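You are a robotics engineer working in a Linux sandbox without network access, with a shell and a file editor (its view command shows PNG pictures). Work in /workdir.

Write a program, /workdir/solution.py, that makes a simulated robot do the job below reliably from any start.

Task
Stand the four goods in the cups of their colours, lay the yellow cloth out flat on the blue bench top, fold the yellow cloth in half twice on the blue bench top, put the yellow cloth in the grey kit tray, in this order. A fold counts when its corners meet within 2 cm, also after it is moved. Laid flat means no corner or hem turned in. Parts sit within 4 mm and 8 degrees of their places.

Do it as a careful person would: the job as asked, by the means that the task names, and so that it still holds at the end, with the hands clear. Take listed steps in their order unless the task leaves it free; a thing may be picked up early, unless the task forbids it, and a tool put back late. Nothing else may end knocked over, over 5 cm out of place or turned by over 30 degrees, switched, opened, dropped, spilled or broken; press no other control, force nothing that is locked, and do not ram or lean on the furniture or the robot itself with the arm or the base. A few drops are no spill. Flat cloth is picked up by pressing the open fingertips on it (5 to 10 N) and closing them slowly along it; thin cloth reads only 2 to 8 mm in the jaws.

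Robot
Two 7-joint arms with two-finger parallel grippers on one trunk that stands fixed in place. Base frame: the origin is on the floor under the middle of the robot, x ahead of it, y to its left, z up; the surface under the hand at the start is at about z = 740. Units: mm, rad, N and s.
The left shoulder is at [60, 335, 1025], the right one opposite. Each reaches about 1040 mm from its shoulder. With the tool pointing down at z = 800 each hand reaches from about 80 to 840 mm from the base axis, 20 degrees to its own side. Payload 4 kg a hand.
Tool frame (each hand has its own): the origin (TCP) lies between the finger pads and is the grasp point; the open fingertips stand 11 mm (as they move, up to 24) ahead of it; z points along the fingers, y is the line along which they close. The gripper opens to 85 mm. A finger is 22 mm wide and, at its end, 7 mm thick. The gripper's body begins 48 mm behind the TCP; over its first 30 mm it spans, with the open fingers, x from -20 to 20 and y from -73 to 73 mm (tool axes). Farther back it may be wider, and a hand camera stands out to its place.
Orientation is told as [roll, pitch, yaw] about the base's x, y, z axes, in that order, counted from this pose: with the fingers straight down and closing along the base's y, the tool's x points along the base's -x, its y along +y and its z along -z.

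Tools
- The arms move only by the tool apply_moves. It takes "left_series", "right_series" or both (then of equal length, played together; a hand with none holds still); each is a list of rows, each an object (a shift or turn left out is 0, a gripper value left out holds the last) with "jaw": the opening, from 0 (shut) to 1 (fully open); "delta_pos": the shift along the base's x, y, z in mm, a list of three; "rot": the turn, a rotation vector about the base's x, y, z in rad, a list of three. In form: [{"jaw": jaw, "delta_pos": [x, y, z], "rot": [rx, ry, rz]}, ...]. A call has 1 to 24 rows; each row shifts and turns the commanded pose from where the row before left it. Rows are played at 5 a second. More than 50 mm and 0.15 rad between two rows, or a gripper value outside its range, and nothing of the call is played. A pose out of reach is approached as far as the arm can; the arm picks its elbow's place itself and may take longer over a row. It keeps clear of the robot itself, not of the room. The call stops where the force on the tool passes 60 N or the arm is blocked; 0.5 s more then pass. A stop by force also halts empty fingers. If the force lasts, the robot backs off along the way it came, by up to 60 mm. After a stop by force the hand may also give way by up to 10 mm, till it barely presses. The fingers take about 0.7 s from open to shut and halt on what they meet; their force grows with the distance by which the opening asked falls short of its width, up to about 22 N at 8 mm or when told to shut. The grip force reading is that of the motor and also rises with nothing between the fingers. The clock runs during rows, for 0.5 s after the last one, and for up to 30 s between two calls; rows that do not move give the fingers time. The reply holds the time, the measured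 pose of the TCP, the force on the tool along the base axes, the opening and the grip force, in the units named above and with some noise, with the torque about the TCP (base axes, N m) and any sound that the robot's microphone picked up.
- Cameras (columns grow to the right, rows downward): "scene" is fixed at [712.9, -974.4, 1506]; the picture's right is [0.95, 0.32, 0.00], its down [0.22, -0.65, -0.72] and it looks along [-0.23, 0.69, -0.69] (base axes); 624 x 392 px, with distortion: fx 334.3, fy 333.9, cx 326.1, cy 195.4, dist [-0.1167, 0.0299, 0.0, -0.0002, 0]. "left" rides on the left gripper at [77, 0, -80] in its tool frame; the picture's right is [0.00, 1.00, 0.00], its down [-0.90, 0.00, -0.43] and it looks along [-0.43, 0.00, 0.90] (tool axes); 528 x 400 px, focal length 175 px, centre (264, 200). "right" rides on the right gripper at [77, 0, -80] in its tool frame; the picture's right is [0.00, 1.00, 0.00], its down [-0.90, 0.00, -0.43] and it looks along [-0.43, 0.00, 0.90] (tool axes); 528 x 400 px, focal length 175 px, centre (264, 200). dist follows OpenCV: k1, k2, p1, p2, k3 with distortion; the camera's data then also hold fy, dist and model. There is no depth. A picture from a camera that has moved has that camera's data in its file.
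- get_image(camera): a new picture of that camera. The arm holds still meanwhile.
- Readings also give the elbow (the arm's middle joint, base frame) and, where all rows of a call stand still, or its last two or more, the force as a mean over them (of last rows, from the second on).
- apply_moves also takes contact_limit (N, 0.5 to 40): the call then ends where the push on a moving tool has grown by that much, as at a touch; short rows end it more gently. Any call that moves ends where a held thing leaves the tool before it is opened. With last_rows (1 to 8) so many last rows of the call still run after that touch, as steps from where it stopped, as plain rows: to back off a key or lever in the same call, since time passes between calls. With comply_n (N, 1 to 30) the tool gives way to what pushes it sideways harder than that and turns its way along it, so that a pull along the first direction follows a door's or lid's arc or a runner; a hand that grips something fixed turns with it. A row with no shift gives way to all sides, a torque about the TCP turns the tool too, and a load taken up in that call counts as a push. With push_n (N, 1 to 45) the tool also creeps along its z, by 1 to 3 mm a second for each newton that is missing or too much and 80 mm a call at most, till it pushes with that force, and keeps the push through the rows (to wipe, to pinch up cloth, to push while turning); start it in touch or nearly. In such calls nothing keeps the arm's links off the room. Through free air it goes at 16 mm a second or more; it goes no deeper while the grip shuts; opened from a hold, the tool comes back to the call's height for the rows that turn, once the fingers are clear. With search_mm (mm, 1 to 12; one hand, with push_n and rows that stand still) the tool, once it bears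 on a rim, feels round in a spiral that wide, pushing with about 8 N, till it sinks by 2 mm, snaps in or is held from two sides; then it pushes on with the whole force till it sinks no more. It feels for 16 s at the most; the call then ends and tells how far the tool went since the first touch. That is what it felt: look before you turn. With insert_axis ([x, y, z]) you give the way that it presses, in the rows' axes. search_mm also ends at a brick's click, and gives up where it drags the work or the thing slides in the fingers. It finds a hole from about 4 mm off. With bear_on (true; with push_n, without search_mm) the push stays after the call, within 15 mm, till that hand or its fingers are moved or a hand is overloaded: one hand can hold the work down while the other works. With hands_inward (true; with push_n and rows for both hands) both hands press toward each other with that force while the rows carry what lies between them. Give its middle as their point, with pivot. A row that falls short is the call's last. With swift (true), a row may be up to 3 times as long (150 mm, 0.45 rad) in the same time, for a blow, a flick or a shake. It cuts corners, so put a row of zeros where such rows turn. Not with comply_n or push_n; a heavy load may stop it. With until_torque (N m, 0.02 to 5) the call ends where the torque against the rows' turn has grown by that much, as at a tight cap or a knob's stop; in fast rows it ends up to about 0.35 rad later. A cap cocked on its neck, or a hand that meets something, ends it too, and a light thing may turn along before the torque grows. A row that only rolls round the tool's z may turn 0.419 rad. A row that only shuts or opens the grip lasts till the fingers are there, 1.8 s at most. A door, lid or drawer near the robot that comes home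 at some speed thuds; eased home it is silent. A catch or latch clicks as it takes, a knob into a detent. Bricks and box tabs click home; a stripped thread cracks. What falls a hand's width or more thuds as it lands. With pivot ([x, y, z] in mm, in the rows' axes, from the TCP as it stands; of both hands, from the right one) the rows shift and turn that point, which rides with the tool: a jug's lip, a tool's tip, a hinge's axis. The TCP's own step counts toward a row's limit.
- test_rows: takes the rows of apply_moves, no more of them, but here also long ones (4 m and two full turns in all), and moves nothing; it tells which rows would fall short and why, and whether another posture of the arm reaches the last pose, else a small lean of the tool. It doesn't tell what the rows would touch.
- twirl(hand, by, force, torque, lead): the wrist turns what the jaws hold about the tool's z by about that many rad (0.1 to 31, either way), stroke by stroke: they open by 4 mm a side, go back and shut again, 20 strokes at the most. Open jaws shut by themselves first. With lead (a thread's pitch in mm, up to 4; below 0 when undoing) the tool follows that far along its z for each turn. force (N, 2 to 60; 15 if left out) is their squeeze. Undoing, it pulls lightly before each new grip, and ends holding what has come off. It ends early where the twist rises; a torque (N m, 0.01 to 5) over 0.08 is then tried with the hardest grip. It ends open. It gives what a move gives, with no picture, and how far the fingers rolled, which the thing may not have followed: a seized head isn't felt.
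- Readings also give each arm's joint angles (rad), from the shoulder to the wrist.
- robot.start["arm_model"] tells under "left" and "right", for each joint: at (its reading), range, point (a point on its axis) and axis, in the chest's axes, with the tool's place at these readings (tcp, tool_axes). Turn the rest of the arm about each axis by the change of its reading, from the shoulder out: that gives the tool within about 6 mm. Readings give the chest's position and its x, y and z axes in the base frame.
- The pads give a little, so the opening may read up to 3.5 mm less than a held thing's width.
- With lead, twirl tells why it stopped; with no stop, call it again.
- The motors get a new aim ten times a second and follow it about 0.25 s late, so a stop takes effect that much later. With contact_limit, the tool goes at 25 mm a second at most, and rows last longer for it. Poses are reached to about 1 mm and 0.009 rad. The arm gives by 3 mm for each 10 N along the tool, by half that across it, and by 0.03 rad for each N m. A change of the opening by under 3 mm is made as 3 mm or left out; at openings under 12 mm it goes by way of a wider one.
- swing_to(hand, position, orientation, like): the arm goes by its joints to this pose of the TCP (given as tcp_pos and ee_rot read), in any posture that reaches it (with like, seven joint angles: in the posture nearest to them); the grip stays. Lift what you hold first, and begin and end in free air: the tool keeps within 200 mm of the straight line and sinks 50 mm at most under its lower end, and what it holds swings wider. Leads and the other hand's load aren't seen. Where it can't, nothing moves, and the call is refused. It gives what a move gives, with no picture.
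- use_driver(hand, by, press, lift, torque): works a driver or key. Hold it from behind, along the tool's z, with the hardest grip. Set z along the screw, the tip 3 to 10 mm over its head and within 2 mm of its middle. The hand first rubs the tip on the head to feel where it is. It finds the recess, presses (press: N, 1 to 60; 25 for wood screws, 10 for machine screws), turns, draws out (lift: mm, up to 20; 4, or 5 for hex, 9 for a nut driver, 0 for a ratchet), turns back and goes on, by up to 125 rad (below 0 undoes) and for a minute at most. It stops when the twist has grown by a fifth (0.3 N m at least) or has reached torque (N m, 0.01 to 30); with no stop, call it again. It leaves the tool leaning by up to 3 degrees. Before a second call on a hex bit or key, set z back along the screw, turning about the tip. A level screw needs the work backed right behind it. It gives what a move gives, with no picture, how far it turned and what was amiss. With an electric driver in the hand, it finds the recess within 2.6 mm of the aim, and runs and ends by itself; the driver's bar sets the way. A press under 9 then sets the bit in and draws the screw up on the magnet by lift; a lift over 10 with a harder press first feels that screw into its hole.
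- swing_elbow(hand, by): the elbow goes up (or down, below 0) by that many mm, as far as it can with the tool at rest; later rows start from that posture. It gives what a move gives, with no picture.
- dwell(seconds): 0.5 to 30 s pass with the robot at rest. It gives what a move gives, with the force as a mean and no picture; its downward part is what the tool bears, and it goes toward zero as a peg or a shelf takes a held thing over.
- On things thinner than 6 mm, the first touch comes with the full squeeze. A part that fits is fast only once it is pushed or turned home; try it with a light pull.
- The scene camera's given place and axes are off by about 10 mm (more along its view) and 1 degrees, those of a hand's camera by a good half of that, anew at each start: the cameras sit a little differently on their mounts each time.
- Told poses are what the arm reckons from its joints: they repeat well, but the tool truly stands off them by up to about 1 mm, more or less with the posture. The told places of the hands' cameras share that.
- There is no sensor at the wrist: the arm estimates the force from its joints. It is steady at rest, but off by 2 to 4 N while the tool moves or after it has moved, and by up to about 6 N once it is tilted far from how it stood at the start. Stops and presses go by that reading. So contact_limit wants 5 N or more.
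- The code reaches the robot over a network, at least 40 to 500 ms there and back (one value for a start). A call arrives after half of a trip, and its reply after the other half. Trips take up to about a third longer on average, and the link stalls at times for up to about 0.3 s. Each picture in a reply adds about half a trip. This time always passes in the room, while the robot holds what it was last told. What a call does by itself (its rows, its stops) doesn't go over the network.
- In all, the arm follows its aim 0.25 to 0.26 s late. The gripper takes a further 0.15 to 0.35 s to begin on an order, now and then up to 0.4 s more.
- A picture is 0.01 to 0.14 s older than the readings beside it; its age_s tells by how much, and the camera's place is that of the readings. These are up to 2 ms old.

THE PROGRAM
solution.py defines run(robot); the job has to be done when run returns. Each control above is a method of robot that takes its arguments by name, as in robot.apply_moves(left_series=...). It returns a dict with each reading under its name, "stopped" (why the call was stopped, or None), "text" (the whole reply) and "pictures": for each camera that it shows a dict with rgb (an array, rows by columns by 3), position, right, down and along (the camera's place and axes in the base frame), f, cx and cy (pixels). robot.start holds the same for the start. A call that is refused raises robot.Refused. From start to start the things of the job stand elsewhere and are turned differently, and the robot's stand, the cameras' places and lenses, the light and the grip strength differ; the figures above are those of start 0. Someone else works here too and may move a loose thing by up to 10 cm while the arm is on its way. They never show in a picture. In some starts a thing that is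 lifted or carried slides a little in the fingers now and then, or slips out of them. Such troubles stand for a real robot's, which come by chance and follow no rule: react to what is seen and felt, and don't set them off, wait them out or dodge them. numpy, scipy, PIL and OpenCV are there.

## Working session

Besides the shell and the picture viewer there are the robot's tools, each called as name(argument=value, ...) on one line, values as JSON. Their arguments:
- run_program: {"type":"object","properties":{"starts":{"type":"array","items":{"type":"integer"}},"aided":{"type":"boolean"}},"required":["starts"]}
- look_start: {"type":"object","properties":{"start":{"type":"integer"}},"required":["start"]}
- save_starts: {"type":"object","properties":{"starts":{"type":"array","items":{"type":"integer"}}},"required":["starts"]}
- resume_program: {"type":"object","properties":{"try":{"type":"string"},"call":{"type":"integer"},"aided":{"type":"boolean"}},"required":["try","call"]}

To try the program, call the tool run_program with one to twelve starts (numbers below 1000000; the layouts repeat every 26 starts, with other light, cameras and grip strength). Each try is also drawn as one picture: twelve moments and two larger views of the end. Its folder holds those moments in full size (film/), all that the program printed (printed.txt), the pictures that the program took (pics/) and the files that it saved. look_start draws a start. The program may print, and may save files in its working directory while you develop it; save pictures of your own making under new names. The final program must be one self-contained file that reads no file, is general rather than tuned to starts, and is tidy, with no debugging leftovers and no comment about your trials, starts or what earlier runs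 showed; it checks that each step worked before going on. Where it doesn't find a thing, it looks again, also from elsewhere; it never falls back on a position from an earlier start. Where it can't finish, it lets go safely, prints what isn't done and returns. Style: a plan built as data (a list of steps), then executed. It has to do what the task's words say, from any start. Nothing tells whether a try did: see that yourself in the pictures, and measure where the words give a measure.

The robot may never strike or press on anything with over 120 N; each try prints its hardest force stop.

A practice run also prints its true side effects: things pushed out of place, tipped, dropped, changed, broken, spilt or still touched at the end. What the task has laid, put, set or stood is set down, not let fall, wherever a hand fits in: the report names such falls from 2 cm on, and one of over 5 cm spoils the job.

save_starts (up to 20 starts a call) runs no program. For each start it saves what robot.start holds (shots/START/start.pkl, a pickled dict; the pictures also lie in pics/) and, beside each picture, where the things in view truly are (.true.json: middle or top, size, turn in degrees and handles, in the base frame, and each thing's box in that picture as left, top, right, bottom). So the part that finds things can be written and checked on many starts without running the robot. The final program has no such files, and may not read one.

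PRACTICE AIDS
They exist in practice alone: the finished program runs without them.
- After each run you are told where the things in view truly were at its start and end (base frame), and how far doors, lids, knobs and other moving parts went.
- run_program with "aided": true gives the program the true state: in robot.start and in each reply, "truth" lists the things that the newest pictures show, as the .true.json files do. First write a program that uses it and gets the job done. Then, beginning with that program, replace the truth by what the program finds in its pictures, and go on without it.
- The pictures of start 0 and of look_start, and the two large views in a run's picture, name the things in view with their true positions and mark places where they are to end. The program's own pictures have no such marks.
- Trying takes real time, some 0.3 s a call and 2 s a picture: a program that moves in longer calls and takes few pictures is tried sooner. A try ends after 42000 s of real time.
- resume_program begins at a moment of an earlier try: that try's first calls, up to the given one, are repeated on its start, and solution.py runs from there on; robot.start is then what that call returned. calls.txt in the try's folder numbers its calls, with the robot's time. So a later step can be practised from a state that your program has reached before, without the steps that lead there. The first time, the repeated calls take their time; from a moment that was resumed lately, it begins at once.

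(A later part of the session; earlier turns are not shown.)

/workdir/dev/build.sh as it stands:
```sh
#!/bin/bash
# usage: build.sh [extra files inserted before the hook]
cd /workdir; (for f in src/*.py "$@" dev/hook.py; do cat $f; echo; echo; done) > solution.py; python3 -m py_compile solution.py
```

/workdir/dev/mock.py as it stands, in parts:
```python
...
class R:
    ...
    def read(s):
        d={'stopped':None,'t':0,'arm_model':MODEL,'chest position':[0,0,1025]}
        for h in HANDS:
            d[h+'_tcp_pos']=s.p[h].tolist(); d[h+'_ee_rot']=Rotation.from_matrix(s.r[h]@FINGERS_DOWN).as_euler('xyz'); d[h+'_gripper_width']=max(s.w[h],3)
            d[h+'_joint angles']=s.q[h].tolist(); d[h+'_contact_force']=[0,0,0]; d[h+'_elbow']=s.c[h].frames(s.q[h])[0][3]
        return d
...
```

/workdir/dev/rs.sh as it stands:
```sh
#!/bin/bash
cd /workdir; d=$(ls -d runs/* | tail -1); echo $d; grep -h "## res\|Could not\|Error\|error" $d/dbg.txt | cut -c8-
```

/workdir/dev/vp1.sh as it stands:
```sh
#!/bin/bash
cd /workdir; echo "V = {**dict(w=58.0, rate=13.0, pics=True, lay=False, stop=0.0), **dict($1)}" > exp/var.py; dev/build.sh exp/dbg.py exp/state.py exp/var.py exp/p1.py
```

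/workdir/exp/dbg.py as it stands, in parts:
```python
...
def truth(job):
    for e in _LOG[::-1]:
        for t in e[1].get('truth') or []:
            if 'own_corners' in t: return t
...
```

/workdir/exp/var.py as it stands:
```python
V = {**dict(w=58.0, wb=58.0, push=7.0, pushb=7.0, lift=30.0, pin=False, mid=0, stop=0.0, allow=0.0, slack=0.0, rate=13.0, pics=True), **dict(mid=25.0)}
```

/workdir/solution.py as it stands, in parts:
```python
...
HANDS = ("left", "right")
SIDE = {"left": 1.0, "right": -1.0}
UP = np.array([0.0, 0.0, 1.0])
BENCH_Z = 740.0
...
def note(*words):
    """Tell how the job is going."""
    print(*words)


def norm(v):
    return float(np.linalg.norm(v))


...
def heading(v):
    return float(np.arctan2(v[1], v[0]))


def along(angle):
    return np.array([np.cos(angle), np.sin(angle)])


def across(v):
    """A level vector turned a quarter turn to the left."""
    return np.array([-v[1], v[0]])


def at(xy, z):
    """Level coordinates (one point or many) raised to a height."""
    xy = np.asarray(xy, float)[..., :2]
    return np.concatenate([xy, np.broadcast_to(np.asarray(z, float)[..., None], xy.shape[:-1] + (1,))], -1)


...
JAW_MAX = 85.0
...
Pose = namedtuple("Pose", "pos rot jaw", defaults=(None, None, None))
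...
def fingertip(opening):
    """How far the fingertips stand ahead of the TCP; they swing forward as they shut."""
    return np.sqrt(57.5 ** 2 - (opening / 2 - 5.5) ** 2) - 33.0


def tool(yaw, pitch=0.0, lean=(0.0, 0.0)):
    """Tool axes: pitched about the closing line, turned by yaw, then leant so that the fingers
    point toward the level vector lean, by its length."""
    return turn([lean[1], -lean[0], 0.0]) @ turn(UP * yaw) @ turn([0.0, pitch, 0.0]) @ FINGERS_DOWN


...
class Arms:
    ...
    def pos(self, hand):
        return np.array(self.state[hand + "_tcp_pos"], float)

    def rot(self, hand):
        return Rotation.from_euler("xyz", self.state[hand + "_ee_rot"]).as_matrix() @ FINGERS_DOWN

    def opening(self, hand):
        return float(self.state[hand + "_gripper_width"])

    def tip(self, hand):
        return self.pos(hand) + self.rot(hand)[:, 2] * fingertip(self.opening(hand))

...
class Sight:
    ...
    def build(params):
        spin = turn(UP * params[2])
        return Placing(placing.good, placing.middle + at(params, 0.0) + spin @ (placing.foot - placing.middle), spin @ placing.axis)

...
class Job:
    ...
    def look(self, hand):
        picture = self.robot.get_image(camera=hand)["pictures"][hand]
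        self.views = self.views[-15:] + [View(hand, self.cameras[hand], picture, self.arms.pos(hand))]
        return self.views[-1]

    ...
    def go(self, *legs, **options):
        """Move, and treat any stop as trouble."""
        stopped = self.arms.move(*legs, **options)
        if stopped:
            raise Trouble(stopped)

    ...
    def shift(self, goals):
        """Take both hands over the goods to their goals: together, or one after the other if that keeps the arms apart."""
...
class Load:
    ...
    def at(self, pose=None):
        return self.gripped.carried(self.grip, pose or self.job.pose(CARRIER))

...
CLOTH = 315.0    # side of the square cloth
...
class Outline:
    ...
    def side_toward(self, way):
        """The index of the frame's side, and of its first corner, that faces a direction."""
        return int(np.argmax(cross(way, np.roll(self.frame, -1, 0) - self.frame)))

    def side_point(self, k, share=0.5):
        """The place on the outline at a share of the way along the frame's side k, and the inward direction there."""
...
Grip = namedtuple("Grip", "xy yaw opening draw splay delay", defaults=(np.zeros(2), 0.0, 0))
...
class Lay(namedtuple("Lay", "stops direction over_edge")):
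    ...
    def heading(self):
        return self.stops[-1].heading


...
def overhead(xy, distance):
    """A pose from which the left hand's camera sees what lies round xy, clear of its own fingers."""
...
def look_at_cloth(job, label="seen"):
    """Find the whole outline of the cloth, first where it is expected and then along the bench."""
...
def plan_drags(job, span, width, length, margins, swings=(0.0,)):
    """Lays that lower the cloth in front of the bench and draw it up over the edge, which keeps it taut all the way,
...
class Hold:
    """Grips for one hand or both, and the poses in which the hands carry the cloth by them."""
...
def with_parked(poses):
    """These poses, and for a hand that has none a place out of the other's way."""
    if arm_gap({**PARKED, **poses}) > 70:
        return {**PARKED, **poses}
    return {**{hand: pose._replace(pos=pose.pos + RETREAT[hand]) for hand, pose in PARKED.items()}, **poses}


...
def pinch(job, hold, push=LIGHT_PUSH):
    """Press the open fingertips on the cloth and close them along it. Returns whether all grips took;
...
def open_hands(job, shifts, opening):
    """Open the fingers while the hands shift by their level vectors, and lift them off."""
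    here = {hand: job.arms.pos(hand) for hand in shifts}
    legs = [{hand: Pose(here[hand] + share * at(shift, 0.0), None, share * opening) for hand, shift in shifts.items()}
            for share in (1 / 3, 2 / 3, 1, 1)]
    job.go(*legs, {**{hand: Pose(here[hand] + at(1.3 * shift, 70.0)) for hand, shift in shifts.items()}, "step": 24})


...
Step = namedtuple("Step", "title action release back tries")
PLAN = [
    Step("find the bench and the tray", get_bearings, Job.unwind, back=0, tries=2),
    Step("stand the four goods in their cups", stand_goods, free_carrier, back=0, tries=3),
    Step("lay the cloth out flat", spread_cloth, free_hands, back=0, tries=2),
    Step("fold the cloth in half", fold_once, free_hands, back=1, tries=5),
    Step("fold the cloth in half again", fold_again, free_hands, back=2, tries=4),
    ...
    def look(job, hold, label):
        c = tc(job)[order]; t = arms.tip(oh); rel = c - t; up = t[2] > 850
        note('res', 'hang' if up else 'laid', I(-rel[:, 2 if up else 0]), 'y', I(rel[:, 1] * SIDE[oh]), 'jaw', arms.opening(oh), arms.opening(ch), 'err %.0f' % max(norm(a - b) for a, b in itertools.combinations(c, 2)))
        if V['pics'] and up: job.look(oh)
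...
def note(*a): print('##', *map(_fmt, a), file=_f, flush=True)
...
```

```bash
cd /workdir; for r in 056 057 058 059 060 061; do echo $r; grep -h "## res" runs/${r}_start103/dbg.txt | cut -c8-150; done; python3 dev/t64.py 055 | cut -c1-200
```

```text
056
pre 157 160 153 152
(85, 7) jaw 85.80 85.00 drawn out/in 0 0 top 749.00 call 6
(75, 7) jaw 75.90 76.30 drawn out/in 8 5 top 755.00 call 8
(65, 7) jaw 65.50 65.10 drawn out/in 19 17 top 768.00 call 10
(50, 7) jaw 49.30 49.70 drawn out/in 34 33 top 774.00 call 12
(35, 7) jaw 34.30 34.30 drawn out/in 50 48 top 777.00 call 14
(20, 7) jaw 19.20 19.20 drawn out/in 65 64 top 778.00 call 16
(10, 7) jaw 11.90 11.20 drawn out/in 71 68 top 779.00 call 18
(0, 7) jaw 10.50 7.70 drawn out/in 70 68 top 779.00 call 20
hang 119 136 119 115 y  21  13  22  21 jaw 10.50 3.10 err 23 call 22
057
pre 157 160 153 152
(85, 7) jaw 85.80 85.00 drawn out/in 0 0 top 751.00 call 6
(25, 7) jaw 24.50 24.10 drawn out/in 59 58 top 777.00 call 8
('up', 66, 9) jaw 66.50 66.50 drawn out/in 59 58 top 776.00 call 10
(66, 7) jaw 66.50 66.50 drawn out/in 59 58 top 776.00 call 12
(30, 7) jaw 29.00 30.40 drawn out/in 104 100 top 781.00 call 14
(0, 7) jaw 7.70 8.40 drawn out/in 123 113 top 787.00 call 16
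hang 101 117 102  70 y  33  26  26  35 jaw 7.70 9.10 err 49 call 18
laid  96 111  98  86 y  34  28  28  35 jaw 7.70 9.10 err 26 call 20
058
pre 154 157 156 155
(85, 7) jaw 85.80 85.00 drawn out/in 0 0 top 750.00 call 6
(60, 7) jaw 60.50 59.80 drawn out/in 24 23 top 768.00 call 8
('up', 85, 7) jaw 85.00 85.00 drawn out/in 24 24 top 769.00 call 10
(85, 7) jaw 85.00 85.00 drawn out/in 24 24 top 769.00 call 12
(30, 7) jaw 30.10 28.30 drawn out/in 80 78 top 783.00 call 14
(0, 7) jaw 10.50 3.80 drawn out/in 99 96 top 786.00 call 16
hang 103 120 105 100 y  24  19  24  25 jaw 4.50 3.50 err 23 call 18
laid  94 111 103 103 y  24  16  25  24 jaw 3.80 3.50 err 19 call 20
059
pre 154 157 156 155
(85, 7) jaw 85.80 85.00 drawn out/in 0 0 top 750.00 call 6
(0, 7) jaw 14.70 3.50 drawn out/in 69 68 top 779.00 call 8
hang 119 135 121 115 y  20   8  21  21 jaw 14.30 3.10 err 25 call 10
laid 115 130 123 120 y  21   9  19  18 jaw 14.30 3.50 err 19 call 12
060
061
pre 154 157 156 155
B up jaw 58.10 3.50 drawn   3   2   7   9
A half jaw 25.20 3.50 drawn  14  14  24  25
A shut jaw 4.90 3.50 drawn  33  20  37  39
level jaw 4.50 3.50 drawn  34  21  38  40
hang 126 144 118 113 y  20  10  34  32 jaw 4.50 3.50 err 38
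laid 118 134 114 112 y  26  17  34  32 jaw 4.90 3.80 err 27
100 #305 p14 l [6.7, 4.5] [742, 745]    pre [156 157 150 145] | hang [132 144 137 112] y[ 9 11 22 34] w3.8,4.5 | laid [125 135 133 112] y[15 15 27 34] w4.5,4.8 30
100 #457 p20 l [3.8, 6.1] [742, 745]    pre [106 156 150 139] | hang [132 138 126 109] y[ 4 23 24 23] w3.5,3.8 | laid [129 134 125 108] y[17 21 33 38] w3.5,4.5 30
101 #238 p14 l [4.0, 4.8] [742, 745]    pre [158 152 154 145] | hang [139 153 131 110] y[15 -8 30 36] w4.0,4.0 | laid [135 150 131 113] y[17 -1 29 33] w4.0,4.0 50
102 #228 p14 l [4.4, 3.2] [741, 745]    pre [152 159 150 152] | hang [126 142 126 126] y[17 14 24 33] w4.4,3.2 | laid [123 138 129 130] y[ 9  2 27 29] w4.4,3.2 28
102 #416 p20 l [7.6, 4.0] [742, 744]    pre [158 153 151 144] | hang [139 137 125 111] y[16  4 27 24] w3.6,3.6 | laid [131 131 127 109] y[24 19 35 36] w3.6,3.6 29
103 #192 p20 l [10.5, 3.1] [742, 745]   pre [157 160 153 152] | hang [130 148 131 128] y[21 17 25 26] w10.5,3.1 | laid [125 143 131 131] y[25 16 26 26] w10.5,3.1 19
104 #323 p14 l [7.1, 3.6] [742, 745]    pre [151 164 147 153] | hang [127 144 144 129] y[15  6 -5 13] w4.8,3.6 | laid [122 139 144 132] y[28 18 14 24] w3.6,3.6 26
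104 #525 p20 l [9.7, 4.3] [742, 745]    pre [153 160 150 149] | hang [134 169 161 131] y[ -9 -46 -23  15] w8.8,4.1 | laid [137 170 161 131] y[ 12 -54 -17  22] w8.8,4.1 83
105 #335 p14 l [6.7, 3.9] [743, 744]    pre [157 153 151 147] | hang [137 160 135 107] y[ 13 -15  18  31] w3.1,3.6 | laid [129 154 127 106] y[23 -1 30 35] w3.1,3.6 59
106 #225 p20 l [4.1, 3.6] [742, 745]    pre [159 162 150 151] | hang [128 146 146 125] y[17 14  9 27] w4.1,3.6 | laid [125 141 143 129] y[25 19 19 29] w4.1,3.6 20
106 #356 p14 l [4.1, 10.0] [742, 745]   pre [157 158 150 150] | hang [126 156 131 123] y[21  3 23 33] w3.6,10.0 | laid [124 150 130 128] y[28 12 31 35] w4.1,9.5 31
108 #368 p14 l [9.0, 4.3] [742, 744]    pre [155 159 154 145] | hang [144 135 136 118] y[11 19 24 28] w3.5,3.5 | laid [135 126 128 112] y[24 30 37 38] w3.9,3.9 29
108 #564 p20 l [6.6, 6.6] [742, 744]    pre [147 153 141 144] | hang [140 162 112 113] y[  0 -14  39  38] w3.9,5.9 | laid [134 159 112 110] y[ 5 -9 45 47] w3.9,5.9 74
114 #305 p14 l [8.7, 4.5] [742, 745]    pre [159 155 155 146] | hang [143 145 148 127] y[17 14 19 31] w8.4,3.9 | laid [142 145 146 129] y[15 11 20 29] w8.4,4.5 23
116 #292 p14 l [9.2, 4.0] [742, 745]    pre [157 160 155 145] | hang [136 167 165 129] y[ 15 -47 -39  16] w7.7,4.0 | laid [136 169 168 127] y[ 18 -38 -38  19] w7.7,4.0 71
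116 #410 p14 l [9.7, 7.3] [742, 744]    pre [159 155 143 150] | hang [141 166 127 182] y[  8 -34  15 -98] w9.2,5.9 | laid [140 153 126 180] y[ 14 -19  11 -81] w9.2,5.9 110
116 #515 p14 l [5.3, 7.9] [742, 745]    pre [146 163 147 154] | hang [122 157 130 125] y[18  4 23 32] w4.4,7.9 | laid [123 151 129 130] y[20  6 26 30] w4.4,7.9 33
```

```bash
cd /workdir
cat src/10_head.py src/20_arms.py | cut -c1-190
```

```text
"""Stand four goods in their cups, spread a cloth, fold it twice and lay it in the tray.

Lengths are in mm and angles in rad, in the robot's base frame unless said otherwise.
The job is the list PLAN at the end of this file; run() works through it.
"""
import contextlib
import itertools
from collections import namedtuple
from functools import cached_property

import cv2
import numpy as np
from scipy.ndimage import gaussian_filter1d, map_coordinates, minimum_filter1d
from scipy.optimize import least_squares
from scipy.spatial.transform import Rotation

HANDS = ("left", "right")
SIDE = {"left": 1.0, "right": -1.0}
UP = np.array([0.0, 0.0, 1.0])
BENCH_Z = 740.0


class Trouble(Exception):
    """A step cannot go on as planned."""


def note(*words):
    """Tell how the job is going."""
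    print(*words)


def norm(v):
    return float(np.linalg.norm(v))


def unit(v):
    v = np.asarray(v, float)
    return v / max(norm(v), 1e-9)


def wrap(angle):
    return (angle + np.pi) % (2 * np.pi) - np.pi


def heading(v):
    return float(np.arctan2(v[1], v[0]))


def along(angle):
    return np.array([np.cos(angle), np.sin(angle)])


def across(v):
    """A level vector turned a quarter turn to the left."""
    return np.array([-v[1], v[0]])


def at(xy, z):
    """Level coordinates (one point or many) raised to a height."""
    xy = np.asarray(xy, float)[..., :2]
    return np.concatenate([xy, np.broadcast_to(np.asarray(z, float)[..., None], xy.shape[:-1] + (1,))], -1)


def turn(rotvec):
    return Rotation.from_rotvec(rotvec).as_matrix()
# ---------------------------------------------------------------- arms

FINGERS_DOWN = np.diag([-1.0, 1.0, -1.0])
JAW_MAX = 85.0
UPPER_ARM, FOREARM, WRIST_TO_TCP = 421.0, 314.0, 309.5
SHOULDER = {hand: np.array([60.0, 335.0 * SIDE[hand], 1025.0]) for hand in HANDS}

Pose = namedtuple("Pose", "pos rot jaw", defaults=(None, None, None))
Posture = namedtuple("Posture", "elbow wrist span bend roll")


def fingertip(opening):
    """How far the fingertips stand ahead of the TCP; they swing forward as they shut."""
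    return np.sqrt(57.5 ** 2 - (opening / 2 - 5.5) ** 2) - 33.0


def tool(yaw, pitch=0.0, lean=(0.0, 0.0)):
    """Tool axes: pitched about the closing line, turned by yaw, then leant so that the fingers
    point toward the level vector lean, by its length."""
    return turn([lean[1], -lean[0], 0.0]) @ turn(UP * yaw) @ turn([0.0, pitch, 0.0]) @ FINGERS_DOWN


def yaw_of(rot):
    return heading(rot[:, 1]) - np.pi / 2


def posture(hand, pos, rot):
    """Roughly how the arm stands at a pose, with the elbow up."""
    wrist = pos - WRIST_TO_TCP * rot[:, 2] - SHOULDER[hand]
    span = min(norm(wrist), UPPER_ARM + FOREARM - 1.0)
    out = unit(wrist)
    ahead = (span ** 2 + UPPER_ARM ** 2 - FOREARM ** 2) / (2 * span)
    elbow = ahead * out + np.sqrt(max(UPPER_ARM ** 2 - ahead ** 2, 0.0)) * unit(UP - out * out[2])
    forearm = unit(span * out - elbow)
    hinge = unit(np.cross(forearm, rot[:, 2]))
    roll = np.arctan2(-SIDE[hand] * hinge @ rot[:, 0], -hinge @ rot[:, 1])
    bend = np.arccos(np.clip(forearm @ rot[:, 2], -1, 1))
    return Posture(SHOULDER[hand] + elbow, SHOULDER[hand] + wrist, norm(wrist), float(bend), float(roll))


def ease(hand, pos, rot):
    """How far a pose lies inside the arm's comfortable range, in mm (below 0: outside it)."""
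    _, _, span, bend, roll = posture(hand, pos, rot)
    return min(722.0 - span, span - 275.0, 200 * (1.92 - bend), 200 * (bend - 0.3), 200 * (2.95 - abs(roll)))


def roll_room(hand, poses):
    """Like ease, for the wrist's roll on the way through several poses."""
    return 200 * (2.95 - np.abs(np.unwrap([posture(hand, pose.pos, pose.rot).roll for pose in poses])).max())


def arm_gap(poses):
    """Roughly the least distance between the two arms."""
    balls = []
    for hand, pose in poses.items():
        elbow, wrist = posture(hand, pose.pos, pose.rot)[:2]
        middles = np.r_[np.linspace(pose.pos - 60 * pose.rot[:, 2], wrist, 7), np.linspace(wrist, elbow, 8),
                        pose.pos + np.array([[75.0, 0, -87], [62, 0, -150]]) @ pose.rot.T]
        balls.append((middles, np.r_[60, 60, 60, 62, 66, 70, 70, [60] * 8, 36, 45]))
    (a, radii_a), (b, radii_b) = balls
    return float((np.linalg.norm(a[:, None] - b, axis=2) - radii_a[:, None] - radii_b).min())


def drawn_in(hand, pose):
    """The pose moved level toward the shoulder as far as the arm's length requires."""
    wrist = pose.pos - WRIST_TO_TCP * pose.rot[:, 2] - SHOULDER[hand]
    excess = norm(wrist[:2]) - np.sqrt(max(728.0 ** 2 - wrist[2] ** 2, 0.0))
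    return pose._replace(pos=pose.pos - max(excess, 0.0) * unit(at(wrist, 0.0)))


class Chain:
    """One arm's joints. It follows a path with the least joint motion, so its elbow wanders."""

    def __init__(self, model, chest):
        self.at, self.ranges, self.points, self.axes, self.tcp = (np.array(model[key], float)
                                                                  for key in ("at", "range", "point", "axis", "tcp"))
        self.chest = np.array(chest, float)

    def frames(self, joints):
        """A point on each joint's axis, these axes, and the TCP."""
        rot, shift, points, axes = np.eye(3), self.chest, [], []
        for point, axis, own in zip(self.points, self.axes, turn(self.axes * (joints - self.at)[:, None])):
            points.append(rot @ point + shift)
            axes.append(rot @ axis)
            rot = rot @ own
            shift = points[-1] - rot @ point
        return np.array(points), np.array(axes), rot @ self.tcp + shift

    def after(self, joints, row):
        """The joints after a row."""
        for _ in range(3):
            points, axes, tcp = self.frames(joints)
            jacobian = np.c_[np.cross(axes, tcp - points) / 1000, axes]
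            twist = np.r_[np.divide(row["delta_pos"], 1000), row["rot"]] / 3
            joints = joints + jacobian @ np.linalg.solve(jacobian.T @ jacobian + 1e-5 * np.eye(6), twist)
        return joints

    def strays(self, joints, wall):
        """Whether the elbow should be brought back to its highest place: near the side wall or a joint's end,
        or when it has swung far, the hand is in free air and the upper arm would not then stand upright."""
        points, _, tcp = self.frames(joints)
        elbow, out = points[3] - points[1], unit(points[5] - points[1])
        aside = elbow - (elbow @ out) * out
        top = unit(UP - out * out[2])
        highest, swivel = elbow - aside + norm(aside) * top, np.arccos(np.clip(unit(aside) @ top, -1, 1))
        if points[3][1] > wall - 85 and elbow[1] > highest[1] + 20:
            return True
        if np.abs(self.ranges - joints[:, None]).min() < 0.1 and swivel > 0.15:
            return True
        return swivel > 0.35 and norm(aside) > 90 and tcp[2] > BENCH_Z + 85 and highest[:2] @ unit(out[:2]) > 110


class Arms:
    """Moves the hands along straight legs between absolute poses and keeps the latest readings."""

    def __init__(self, robot):
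        self.robot = robot
        self.state = robot.start
        self.chains = {hand: Chain(self.state["arm_model"][hand], self.state["chest position"]) for hand in HANDS}
        self.side_wall, self.cramped = np.inf, set()

    def pos(self, hand):
        return np.array(self.state[hand + "_tcp_pos"], float)

    def rot(self, hand):
        return Rotation.from_euler("xyz", self.state[hand + "_ee_rot"]).as_matrix() @ FINGERS_DOWN

    def opening(self, hand):
        return float(self.state[hand + "_gripper_width"])

    def tip(self, hand):
        return self.pos(hand) + self.rot(hand)[:, 2] * fingertip(self.opening(hand))

    def force(self, hand):
        return np.array(self.state.get(hand + "_mean force", self.state[hand + "_contact_force"]), float)

    def call(self, control, **arguments):
        try:
            self.state = getattr(self.robot, control)(**arguments)
        except self.robot.Refused as refusal:
            raise Trouble(f"{control} was refused: {refusal}") from refusal
        return self.state

    @staticmethod
    def _turns(hand, start, goal, joint):
        """Split a change of orientation into a roll about the tool's axis, taken the way round that
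        the last joint allows from its present angle, and a tilt."""
        tilt = np.cross(start.rot[:, 2], goal.rot[:, 2])
        tilt = unit(tilt) * np.arctan2(norm(tilt), start.rot[:, 2] @ goal.rot[:, 2])
        rest = start.rot.T @ turn(-tilt) @ goal.rot
        roll = np.arctan2(rest[1, 0], rest[0, 0])
        if abs(roll) > 0.7:
            change = posture(hand, goal.pos, goal.rot).roll - joint
            roll += 2 * np.pi * np.round((SIDE[hand] * change - roll) / (2 * np.pi))
        return roll, tilt

    def trace(self, legs):
        """The poses, row by row, of legs given as dicts: hand -> Pose, 'step' (mm a row), 'rows' (at least)."""
        hands = [hand for hand in HANDS if any(hand in leg for leg in legs)]
        path = {hand: [Pose(self.pos(hand), self.rot(hand))] for hand in hands}
        joints = {hand: self.state[hand + "_joint angles"][6] for hand in hands}
        for leg in legs:
            count, changes = leg.get("rows", 1), {}
            for hand in hands:
                start, goal = path[hand][-1], leg.get(hand, Pose())
                goal = Pose(start.pos if goal.pos is None else np.asarray(goal.pos, float),
                            start.rot if goal.rot is None else goal.rot, goal.jaw)
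                roll, tilt = self._turns(hand, start, goal, joints[hand])
                joints[hand] += SIDE[hand] * roll
                changes[hand] = start, goal, roll, tilt
                count = max(count, int(np.ceil(norm(goal.pos - start.pos) / leg.get("step", 48.0))),
                            int(np.ceil(np.hypot(roll, norm(tilt)) / 0.145)))
            for count in itertools.count(count):
                rows = {hand: [drawn_in(hand, Pose(start.pos + share * (goal.pos - start.pos),
                                                   turn(share * tilt) @ start.rot @ turn(UP * share * roll), goal.jaw))
                               for share in np.arange(1, count + 1) / count]
                        for hand, (start, goal, roll, tilt) in changes.items()}
                if all(norm(a.pos - b.pos) < 49.5 for h in hands for a, b in zip(path[h][-1:] + rows[h], rows[h])):
                    break
            for hand in hands:
                path[hand] += rows[hand]
        return path

    def _steady_rows(self, hand, rows, least):
        """How many of the rows, and at least so many, can be played before the elbow strays."""
        joints = np.array(self.state[hand + "_joint angles"], float)
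        for count, row in enumerate(rows):
            if count >= least and self.chains[hand].strays(joints, self.side_wall):
                return count
            joints = self.chains[hand].after(joints, row)
        return len(rows)

    def move(self, *legs, **options):
        """Play the legs, and raise the elbows on the way where they stray. Returns why the robot stopped
        or fell short, or None."""
        series = {}
        for hand, poses in self.trace(legs).items():
            rows = series[hand] = []
            for before, after in zip(poses, poses[1:]):
                rows.append({"delta_pos": (after.pos - before.pos).tolist(),
                             "rot": Rotation.from_matrix(after.rot @ before.rot.T).as_rotvec().tolist()})
                if after.jaw is not None:
                    rows[-1]["jaw"] = float(np.clip(after.jaw / JAW_MAX, 0.0, 1.0))
        least = dict.fromkeys(series, 24 if options else 1)
        while total := len(next(iter(series.values()))):
            size = int(np.ceil(total / np.ceil(total / 24)))
            steady = {hand: self._steady_rows(hand, rows[:size], least[hand]) for hand, rows in series.items()}
            count = min(steady.values())
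            reply = self.call("apply_moves", **{hand + "_series": rows[:count] for hand, rows in series.items()}, **options)
            short = [key for key in reply if "out of reach" in key]
            self.cramped |= {hand for hand in series if any(hand in key for key in short) or reply[hand + "_joint angles"][5] < 0
                             or "blocked" in (reply["stopped"] or "")}
            if reply["stopped"] or short:
                return reply["stopped"] or short[0]
            for hand in series:
                if steady[hand] < min(size, count + 3):
                    if self.call("swing_elbow", hand=hand, by=200.0)["stopped"]:
                        return self.state["stopped"]
                    least[hand] = 2 if norm(np.subtract(self.state[hand + "_elbow"], reply[hand + "_elbow"])) > 10 else 8
                series[hand] = series[hand][count:]
        return None
```

```bash
cd /workdir; cat src/50_job.py | cut -c1-190; cat exp/state.py | cut -c1-250; cat dev/hook.py dev/show.py dev/zz.py
```

```text
# ---------------------------------------------------------------- what the robot knows, and looking around

def hand_boxes(opening):
    """The hand as boxes in tool axes: their middles and half sizes."""
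    tip, half = fingertip(opening), opening / 2
    spans = [((-20, 20), (-max(half + 31, 58), max(half + 31, 58)), (-78, -48)),    # body
             ((-42, 42), (-62, 62), (-105, -78)),
             ((-62, 46), (-46, 46), (-330, -105)),                                # wrist
             ((35, 108), (-16, 16), (-112, -62)),                                 # camera
             ((35, 95), (-48, 48), (-180, -120))]
    for s in (-1, 1):
        spans += [((-11, 11), sorted((s * half, s * (half + 9))), (tip - 22, tip)),
                  ((-13, 13), sorted((s * half, s * (half + 17))), (tip - 42, tip - 22)),
                  ((-20, 20), sorted((s * half, s * (half + 31))), (-48, tip - 42))]
    spans = np.array(spans, float)
    return spans.mean(2), (spans[..., 1] - spans[..., 0]) / 2


def hand_corners(pose):
    middles, halves = hand_boxes(pose.jaw)
    signs = np.array(list(itertools.product((-1, 1), repeat=3)))
    return pose.pos + (middles[:, None] + halves[:, None] * signs).reshape(-1, 3) @ pose.rot.T


def hand_gap(pose, points, boxes=slice(None)):
    """The least distance from the hand to any of the points."""
    if not len(points):
        return 99.0
    middles, halves = hand_boxes(pose.jaw)
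    over = np.abs(((points - pose.pos) @ pose.rot)[:, None] - middles[boxes]) - halves[boxes]
    return float((np.linalg.norm(np.maximum(over, 0), axis=2) + np.minimum(over.max(2), 0)).min())


TRAVEL_Z = BENCH_Z + 135  # fingertips at this height pass over every good


def above(pose, z=TRAVEL_Z):
    """The pose raised until the lowest part of the hand is at z."""
    return pose._replace(pos=pose.pos + UP * (z - hand_corners(pose)[:, 2].min()))


class Job:
    """The robot together with all that it has found out."""

    def __init__(self, robot):
        self.robot, self.arms = robot, Arms(robot)
        self.cameras, self.views = {}, []
        for hand in HANDS:
            picture = robot.start["pictures"][hand]
            self.cameras[hand] = Camera(picture, self.arms.pos(hand))
            self.cameras[hand].balance(picture)
            self.views.append(View(hand, self.cameras[hand], picture, self.arms.pos(hand)))
        self.bench = self.tray = None
        self.goods, self.load = {}, None
        self.seated, self.lost, self.upset = set(), set(), set()    # colours of goods
        self.heap = np.zeros((0, 3))
        self.cloth = self.crease = None      # the cloth's outline, and the side of it that is its last fold
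        self.cloth_place = np.array([500.0, 200.0])
        self.overhang = False                # whether held cloth may hang beyond the bench's edge
        self.missed_folds = 0

    def look(self, hand):
        picture = self.robot.get_image(camera=hand)["pictures"][hand]
        self.views = self.views[-15:] + [View(hand, self.cameras[hand], picture, self.arms.pos(hand))]
        return self.views[-1]

    def pose(self, hand):
        return Pose(self.arms.pos(hand), self.arms.rot(hand), self.arms.opening(hand))

    def go(self, *legs, **options):
        """Move, and treat any stop as trouble."""
        stopped = self.arms.move(*legs, **options)
        if stopped:
            raise Trouble(stopped)

    def rise(self, hand):
        """A leg straight up to where the hand passes over all goods, if it is not there yet."""
        here = self.pose(hand)
        return {hand: Pose(at(here.pos, max(here.pos[2], above(here).pos[2])))}

    def travel(self, hand, goal):
        """Legs that take the empty hand over everything to a pose above the goods."""
        start = self.rise(hand)[hand].pos
        path = self.arms.trace([{hand: Pose(start)}, {hand: goal}])[hand]
        lowest = min(hand_corners(pose._replace(jaw=goal.jaw))[:, 2].min() for pose in path if pose.pos[2] > start[2] - 1 or pose.jaw is not None)
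        extra = UP * max(0.0, TRAVEL_Z - 5 - lowest)
        return [{hand: Pose(start + extra)}, {hand: goal._replace(pos=goal.pos + extra)}, {hand: goal}]

    def shift(self, goals):
        """Take both hands over the goods to their goals: together, or one after the other if that keeps the arms apart."""
        def gap(legs):
            path = self.arms.trace(legs)
            return min(15.0, *(arm_gap(dict(zip(HANDS, poses))) for poses in zip(path["left"][1:], path["right"][1:])))

        rise = {**self.rise("left"), **self.rise("right")}
        orders = [[goals]] + [[{hand: goals[hand]} for hand in order] for order in itertools.permutations(HANDS)]
        self.go(*max(([rise] + legs for legs in orders), key=gap), {})

    def unwind(self):
        """Lift each empty hand whose arm has fallen short of a pose, been blocked or bent its wrist the wrong way,
        and swing that arm back to how it stood at first."""
        start = self.robot.start
        for hand in sorted(self.arms.cramped):
            self.arms.move({hand: Pose(at(self.arms.pos(hand), max(self.arms.pos(hand)[2], TRAVEL_Z + 80)))})
            if self.arms.pos(hand)[2] > TRAVEL_Z + 60:
                with contextlib.suppress(Trouble):
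                    self.arms.call("swing_to", hand=hand, position=list(start[hand + "_tcp_pos"]),
                                   orientation=list(start[hand + "_ee_rot"]), like=list(start[hand + "_joint angles"]))
        self.arms.cramped.clear()

    def look_from(self, hand, pose):
        self.go(*self.travel(hand, pose), {})
        return self.look(hand)

    def wall_gap(self, pose):
        """The least distance from the hand to the walls behind and left of the bench."""
        return float(self.bench.margins(hand_corners(pose))[:, [1, 3]].min())

    def obstacles(self, without=None):
        """Points on the tray and on the goods."""
        ahead, left = (np.linspace(-half, half, int(half / 4)) for half in TRAY_HALF)
        rim = [self.tray.point(u, v) for u in ahead for v in left[[0, -1]]]
        rim += [self.tray.point(u, v) for u in (ahead[0], CUP_ROW - 35, ahead[-1]) for v in left]
        cups = [self.tray.cup(colour) + (radius + 2) * circle(16) for colour, (_, radius) in CUPS.items()]
        goods = [placing.cloud() for colour, placing in self.goods.items() if colour != without]
        return np.concatenate([at(rim, TRAY_RIM_Z), at(np.concatenate(cups), CUP_RIM_Z)] + goods)

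    def resting(self, hand):
        """A pose high up at the hand's own side, out of the other hand's way."""
        y = min(self.bench.left - 190, 340.0) if hand == "left" else -400.0
        return Pose(np.array([400.0, y, 1080.0]), tool(SIDE[hand] * 1.2), JAW_MAX)


def viewpoint(hand, xy, z, yaw, pitch=0.0):
    """A pose from which the hand's camera has xy well in view, drawn in until the arm reaches it."""
    rot = tool(yaw, pitch)
    pos = at(xy, z) + at(along(yaw), 0.0) * (77 - (z + 80 - BENCH_Z) * np.tan(0.36 - pitch))
    for _ in range(60):
        if ease(hand, pos, rot) > 0:
            break
        outward = unit(at(pos - SHOULDER[hand], 0.0))
        pos = pos + 10 * outward * (1 if norm((pos - SHOULDER[hand])[:2]) < 450 else -1)
    return Pose(pos, rot, JAW_MAX)


def facing(hand, xy, twist):
    """The yaw that points away from the hand's shoulder toward xy, twisted the way that its wrist turns."""
    return heading(xy - SHOULDER[hand][:2]) + SIDE[hand] * twist


def bench_tour(job, height=1020.0):
    """Pictures from above that together cover the bench."""
    bench = job.bench
    for hand, y in (("right", bench.right + 250), ("right", bench.right + 500), ("left", bench.left - 280)):
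        for x in (bench.near + 180, bench.far - 150):
            xy = np.array([x, y])
            other = HANDS[hand == "left"]
            job.go({hand: Pose(at(job.arms.pos(hand), max(job.arms.pos(hand)[2], TRAVEL_Z + 40)))},
                   {hand: viewpoint(hand, xy, height, facing(hand, xy, 0.5)), other: job.resting(other)}, {})
            yield job.look(hand)


def trace_heap(views, bench):
    """Points that are yellow in every picture that shows them."""
    grid = np.stack(np.meshgrid(np.arange(bench.near, bench.far, 12.0), np.arange(bench.right, bench.left, 12.0),
                                BENCH_Z + np.array([8.0, 30, 50, 70])), -1).reshape(-1, 3)
    yellow, bare = np.zeros(len(grid)), np.zeros(len(grid))
    for view in views:
        pixels = view.project(grid)
        yellow += view.inside(pixels) * sample(view.mask("yellow"), pixels)
        bare += view.inside(pixels) * sample(view.mask("blue"), pixels)
    return grid[(yellow > 1.5) & (bare < 0.5)]


def get_bearings(job):
    """Look at the cups and the bench's edges from several poses, and calibrate both cameras on them."""
    job.bench = rough_bench(job.views)
    job.arms.side_wall = job.bench.left
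    found = next(filter(None, map(spot_cups, itertools.chain(job.views[-1:], bench_tour(job)))), None)
    if not found:
        raise Trouble("the tray's cups were not found")
    job.tray = found[0]
    for _ in range(3):
        cups = job.tray.point(CUP_ROW, 0)
        end = np.array([(job.bench.near + job.bench.far) / 2 - 60, job.bench.left - 230])
        views = []
        for z, twist, pitch in ((1000, 0.25, 0.0), (880, 0.25, 0.25), (880, 1.6, 0.1), (880, 3.1, 0.1)):
            left = Pose(at([np.clip(end[0], 420, 600), min(end[1], 330)], z + 15), tool(twist + 0.4 * (twist < 3), 0.0), JAW_MAX)
            job.go({"right": viewpoint("right", cups, z, facing("right", cups, twist), pitch), "left": left}, {})
            views += [job.look(hand) for hand in HANDS]
        job.bench, job.tray, agreement = calibrate(views, job.cameras)
        if agreement > 0.85:
            job.arms.side_wall = job.bench.left
            job.heap = trace_heap(views, job.bench)
            if len(job.heap):
                job.cloth_place = job.heap[:, :2].mean(0)
            return
    raise Trouble("the cameras could not be calibrated")
_STATES = [{'run': '055_start103', 'cams': {'left': {'mount': [-0.5169100000000001, -34.27867999999993, -104.20788000000016], 'fix': [2.0641877881391273, -1.8586469839505328, 10.065531955170616, 0.0018499454271694023, 0.0015475719443537046, 0.0042887

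def _resume(self, robot):
    self.robot, self.arms, self.views = robot, Arms(robot), []
    if 'left_tcp_pos' not in robot.start: self.arms.call('dwell', seconds=0.5)
    def gap(s):
        return sum(norm(Camera(pics[h], self.arms.pos(h)).mount - s['cams'][h]['mount']) for h in pics)
    pics = {h: robot.get_image(camera=h)['pictures'][h] for h in HANDS} if len(_STATES) > 1 else {}
    s = min(_STATES, key=gap); note('state of', s['run'], [round(gap(s), 2) for s in _STATES])
    self.cameras = {}
    for h in HANDS:
        self.cameras[h] = Camera.__new__(Camera); vars(self.cameras[h]).update({k: np.array(x, np.float32 if k == 'gain' else float) for k, x in s['cams'][h].items()})
    self.bench, self.tray = Bench(*s['bench']), Tray(*s['tray'])
    self.goods, self.seated, self.lost, self.heap = {}, set(GOODS), set(), np.zeros((0, 3))
    set_tray(self, self.tray)
    for k, x in globals().get('_EXTRA', {}).items(): setattr(self, k, x)
Job.__init__ = _resume
# ======== dev only
import pickle as _pk, time as _tm, traceback as _tb
np.set_printoptions(precision=2, suppress=True, linewidth=220)
_f = open('dbg.txt', 'w'); _LOG = []
def _fmt(x):
    if isinstance(x, (float, np.floating)): return '%.2f' % x
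    if isinstance(x, (Tray, Bench)): return str(np.array(x))
    return str(x)
def debug(*a): print('   ', *map(_fmt, a), file=_f, flush=True)
def note(*a): print('##', *map(_fmt, a), file=_f, flush=True)
class _Rec:
    def __init__(s, r): s._r = r; s.start = r.start; s.Refused = r.Refused; _LOG.append(('start', r.start, {}))
    def __getattr__(s, n):
        def f(**k):
            t = _tm.time(); r = getattr(s._r, n)(**k); _LOG.append((n, r, k))
            o = {a: b for a, b in k.items() if 'series' not in a}
            if 'left_tcp_pos' in r:
                hs = [h for h in HANDS if h + '_series' in k or k.get('hand') == h]
                print(len(_LOG) - 1, 't%.1f' % r['t'], n if n != 'apply_moves' else 'mv%d' % len(k[hs[0] + '_series']), o or '',
                      *['%s%s w%.1f F%s e%d' % (h[0], np.round(r[h + '_tcp_pos']).astype(int).tolist(), r[h + '_gripper_width'], np.round(r[h + '_contact_force']).astype(int).tolist(), r[h + '_elbow'][1]) for h in hs],
                      r['stopped'] or '', *[f'{a}: {b}' for a, b in r.items() if 'reach' in a or 'sound' in a or 'heard' in a], file=_f, flush=True)
            else: print(len(_LOG) - 1, n, o, file=_f, flush=True)
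            if r.get('t', 0) > globals().get('_LIMIT', 1e9): raise RuntimeError('dev time limit')
            return r
        return f
_run = run
_JOBS = []; _init0 = Job.__init__
def _init1(self, robot): _JOBS.append(self); _init0(self, robot)
Job.__init__ = _init1
def run(robot):
    t = _tm.time()
    try: _run(_Rec(robot))
    except Exception: print(_tb.format_exc(), file=_f, flush=True); print('CRASH')
    finally:
        print('wall %.0f cpu %.0f' % (_tm.time() - t, _tm.process_time()), file=_f, flush=True)
        _pk.dump(_LOG, open('log.pkl', 'wb'))
        j = _JOBS[0]
        _pk.dump(dict(cams={h: vars(c) for h, c in j.cameras.items()}, bench=tuple(j.bench), tray=tuple(j.tray)), open('job.pkl', 'wb'))
# usage: show.py run cols scale i1 i2 ...  (call numbers of get_image)
import sys; sys.path.insert(0,'/workdir/dev'); from lib import *
ims=[]
cols,sc=int(sys.argv[1]),float(sys.argv[2])
for a in sys.argv[3:]:
    if '_' in a: L,cams,V=load(a); run=a; continue
    for v in V:
        if v.i==int(a):
            im=bgr(v); cv2.putText(im,f'{run} #{v.i} {v.hand}',(4,14),0,0.5,(255,255,255),1); ims.append(im)
tile(ims,cols,sc=sc)
# zoom on the fingertips region of all hand pictures of the last (or given) run: zz.py cols scale [run] [x0 y0 x1 y1]
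import sys,glob,pickle,os; sys.path.insert(0,'/workdir/dev'); from lib import *
cols,sc=int(sys.argv[1]),float(sys.argv[2]); run=sys.argv[3] if len(sys.argv)>3 and sys.argv[3]!='-' else os.path.basename(sorted(glob.glob('/workdir/runs/*'))[-1])
box=list(map(int,sys.argv[4:8])) if len(sys.argv)>7 else [164,170,364,340]; skip=int(sys.argv[8]) if len(sys.argv)>8 else 1
L=pickle.load(open(f'/workdir/runs/{run}/log.pkl','rb')); ims=[]
for i,e in enumerate(L):
    if e[0]=='get_image':
        p=e[1]['pictures'][e[2]['camera']]; im=np.ascontiguousarray(p['rgb'][box[1]:box[3],box[0]:box[2],::-1]); im=cv2.resize(im,None,fx=sc,fy=sc,interpolation=cv2.INTER_CUBIC)
        cv2.putText(im,f'#{i}',(4,14),0,0.5,(255,255,255),1); ims.append(im)
tile(ims[skip:],cols,sc=1)
```

```bash
cd /workdir; cat > exp/c1.py <<'E'
# fold 2: lift by the middle of the crease, catch both crease ends
_EXTRA = dict(cloth_place=np.array([450.0, 0.0]), missed_folds=0, crease=np.array([0.15, -0.99]), load=None, upset=set(), overhang=False)
def tc(job): return np.array(truth(job)['own_corners'], float)
def I(x): return ' '.join('%3.0f' % v for v in x)
def tipped(tip, rot, jaw): return Pose(np.asarray(tip, float) - rot[:, 2] * fingertip(jaw), rot, jaw)
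def experiment(job):
    look_at_cloth(job); arms = job.arms
    point, inward = job.cloth.side_point(job.cloth.side_toward(job.crease))
    hold = Hold({'left': Grip(point + V['inset'] * inward, heading(inward), V['w'])})
    c = tc(job); side = (c[:, :2] - point) @ -across(inward)
    order = sorted(range(4), key=lambda k: (side[k] < 0, c[k, 2] * (1 if side[k] < 0 else -1)))
    note('res pre', I(np.abs(side[order])), 'y', I((c[order, :2] - point) @ inward), 'at', point, inward)
    def tell(label, hand='left'):
        c = tc(job)[order]; rel = c - arms.tip(hand)
        note('res', label, 'x', I(rel[:, 0]), '| y', I(rel[:, 1]), '| z', I(rel[:, 2]), 'jaw', arms.opening('left'), arms.opening('right'),
             'err %.0f' % max(norm(a - b) for a, b in itertools.combinations(c, 2)), 'call', len(_LOG))
    note('res pinch', pinch(job, hold, V['push']), arms.opening('left'))
    xy = arms.tip('left')[:2]; M = np.array([450.0, 130.0, BENCH_Z + 320]); yaw = np.pi / 2
    job.go({'left': Pose(arms.pos('left') + 60 * UP), 'step': 15}, {'left': Pose(arms.pos('left') + 200 * UP), 'step': 25},
           {'left': tipped(M, tool(yaw, 0.0, [0, -V['lean0']]), 0.0), 'step': 25}, {'rows': 5})
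    job.look('left'); tell('hung')
    def catcher(tip, tilt, jaw): return tipped(tip, tool(np.pi / 2 - 2 * np.pi, 0.0, [0, tilt]), jaw)
    spot = M + [0, V['depth'], -V['down']]
    job.go({'right': catcher(spot + [0, -230, 60], V['tilt'], JAW_MAX)}, {}); job.look('right')
    job.go({'right': catcher(spot + [0, -90, 20], V['tilt'], JAW_MAX)}, {}); job.look('right'); job.look('left')
    if not V['catch']: return
    job.go({'right': catcher(spot, V['tilt'], JAW_MAX), 'step': 20}, {}); job.look('right')
    job.go(*({'right': catcher(spot, V['tilt'], jaw)} for jaw in (70, 55, 40, 25, 12, 0, 0, 0, 0))); job.look('right'); job.look('left'); tell('caught')
    span = norm(spot - M) + V['slack']; a0 = np.arctan2(V['down'], -V['depth'])
    def both(mid, share):
        a = a0 * (1 - share); half = span / 2 * np.array([0, np.cos(a), np.sin(a)])
        return {'left': tipped(mid + half, tool(yaw, 0.0, [0, -V['lean0'] + share * (V['lean0'] - V['lean'])]), 0.0),
                'right': catcher(mid - half, V['tilt'] + share * (V['end'] - V['tilt']), 0.0)}
    mid = (M + spot) / 2
    job.go(*({**both(mid, s), 'step': 15} for s in np.linspace(0, 1, 9)[1:]), {'rows': 6}); job.look('right'); job.look('left'); tell('level', 'right')
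    if not V['lay']: return
    lay = plan_drags(job, span, CLOTH / 2, 160.0, (15,))[0]
    job.go(*({**both(at(s.middle, BENCH_Z + s.height), 1.0), 'step': s.step} for s in lay.stops), {'rows': 2}); job.look('right'); job.look('left'); tell('laid', 'right')
    open_hands(job, {h: np.zeros(2) for h in HANDS}, 30.0); job.go({hand: Pose(job.arms.pos(hand) + at(SIDE[hand] * 50 * along(lay.heading), 50.0)) for hand in HANDS})
    job.cloth_place = lay.end - 70 * lay.direction
    job.shift(with_parked({'left': overhead(job.cloth_place, 240)})); job.look('left'); tell('free')
PLAN[:] = [Step('exp', experiment, free_hands, 0, 1)]
E
cat > dev/vc.sh <<'E'
#!/bin/bash
cd /workdir; echo "V = {**dict(w=38.0, push=10.0, inset=15.0, lean0=0.0, lean=0.7, depth=30.0, down=115.0, tilt=1.3, end=0.1, slack=-2.0, catch=True, lay=True), **dict($1)}" > exp/var.py; dev/build.sh exp/dbg.py exp/state.py exp/var.py exp/c1.py
E
chmod +x dev/vc.sh; dev/vc.sh ""; python3 -c "import ast;ast.parse(open('solution.py').read())"
```

```text
(no output)
```

resume_program(try="055_start103", call=192, aided=true)

```text
start 103: the program ran to its end; ended at 458 s after 30 calls; force stops 0; side effects: none; picture: runs/062_start103/film.png
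truly, at the start (base frame, mm): teal spray bottle middle [426.0, -55.0, 794.0], turned -140.0 degrees; orange keyboard brush middle [329.0, -99.0, 779.0], turned 132.0 degrees; red air blower middle [557.0, -50.0, 796.0], turned -161.0 degrees; purple swab tube middle [594.0, -117.0, 786.0], turned -71.0 degrees; yellow cloth middle [474.0, 126.0, 760.0], its own corners [[427.0, 109.0, 741.0], [503.0, 40.0, 741.0], [518.0, 88.0, 787.0], [533.0, 276.0, 743.0]], 26% lying open; blue bench top top [505.0, -5.0, 740.0], turned -90.0 degrees; grey kit tray top [379.0, -295.0, 744.0], turned -90.0 degrees; grey kit tray middle [415.0, -295.0, 755.0], turned -90.0 degrees
truly, at the end (base frame, mm): teal spray bottle middle [522.0, -216.0, 798.0], turned -163.0 degrees; orange keyboard brush middle [521.0, -267.0, 783.0], turned 98.0 degrees; red air blower middle [521.0, -321.0, 800.0], turned 171.0 degrees; purple swab tube middle [522.0, -377.0, 790.0], turned -133.0 degrees; yellow cloth middle [347.0, -12.0, 755.0], its own corners [[321.0, -93.0, 748.0], [388.0, -96.0, 745.0], [337.0, -127.0, 743.0], [306.0, -104.0, 741.0]], 22% lying open; grey kit tray top [379.0, -295.0, 744.0], turned -90.0 degrees; grey kit tray middle [415.0, -295.0, 755.0], turned -90.0 degrees; red scrap tray middle [485.0, -770.0, 754.0], turned -90.0 degrees
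```

```bash
cd /workdir; dev/rs.sh; python3 dev/zz.py 4 0.75 - 0 0 528 400 1
```

```text
runs/062_start103
pre 154 157 156 155 y 154 153 154 153 at [464.26 -70.51] [-0.15  0.99]
pinch True 2.10
hung x  20   9  -2   3 | y  62  17 -31  12 | z -176 -205 -208 -178 jaw 2.10 85.00 err 101 call 9
caught x  18  11 -30  -3 | y  56  10 -26   8 | z -176 -206 -197 -177 jaw 2.10 5.90 err 97 call 19
level x  20  23 -28  -3 | y -54 -93 -77 -71 | z -46  -8  -4  -1 jaw 2.10 5.90 err 68 call 22
d not exp: left hand out of reach, approached as far as the arm can.
```

View /workdir/view/a.png

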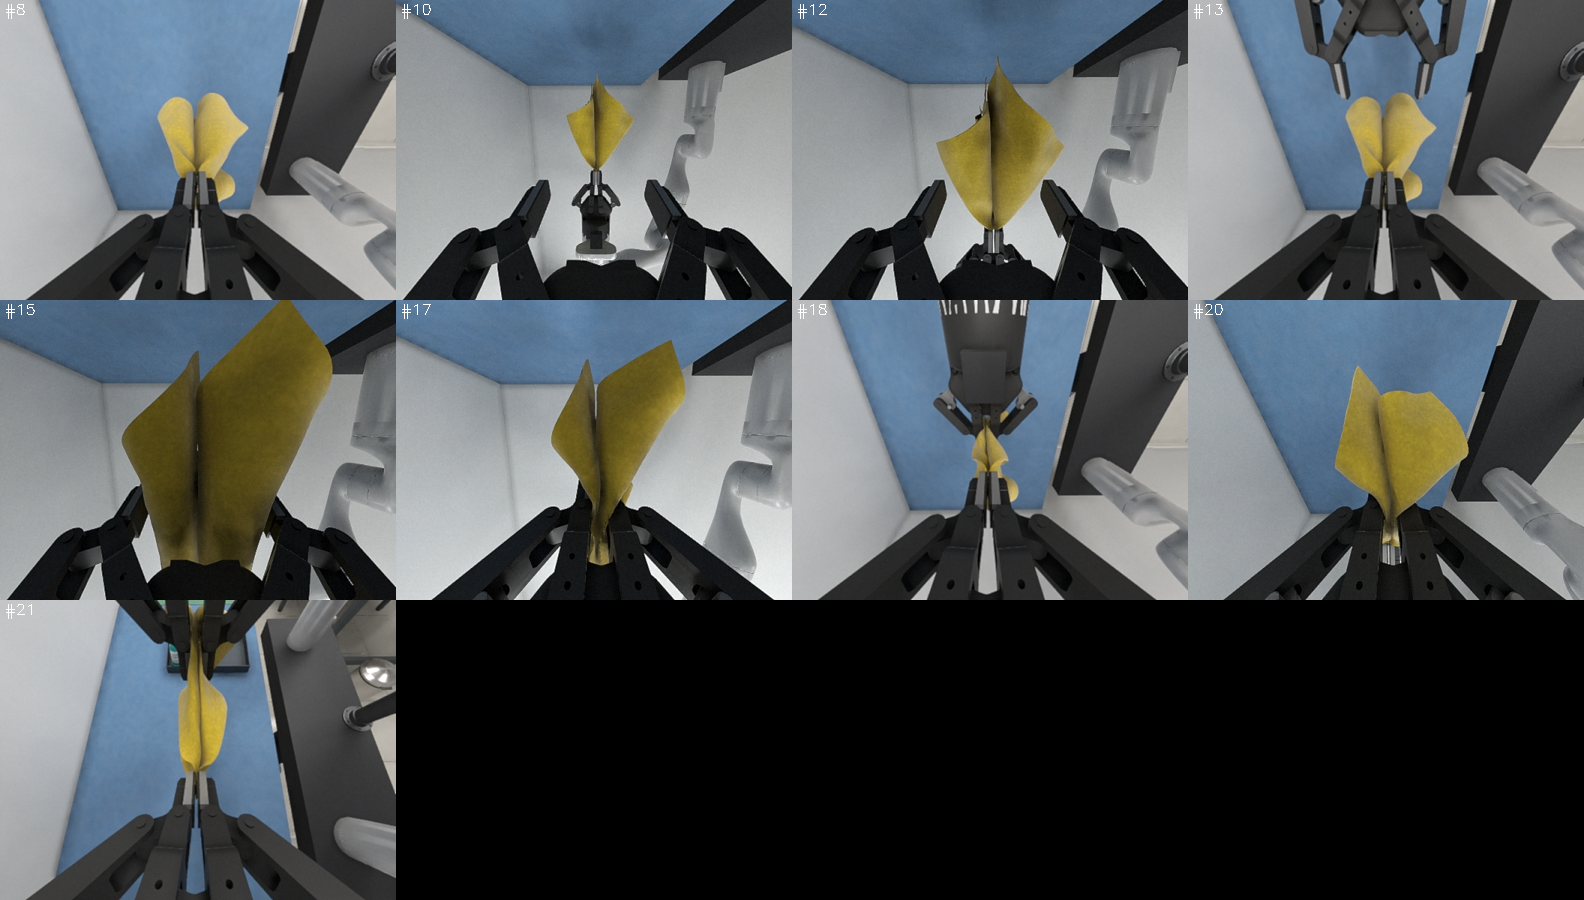

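```bash
cd /workdir; dev/vp1.sh "w=38.0, lay=True, stages=[(38,8),(20,8),(0,8),('up',48,9),(48,7),(25,7),(0,7)]"
```

```text
(no output)
```

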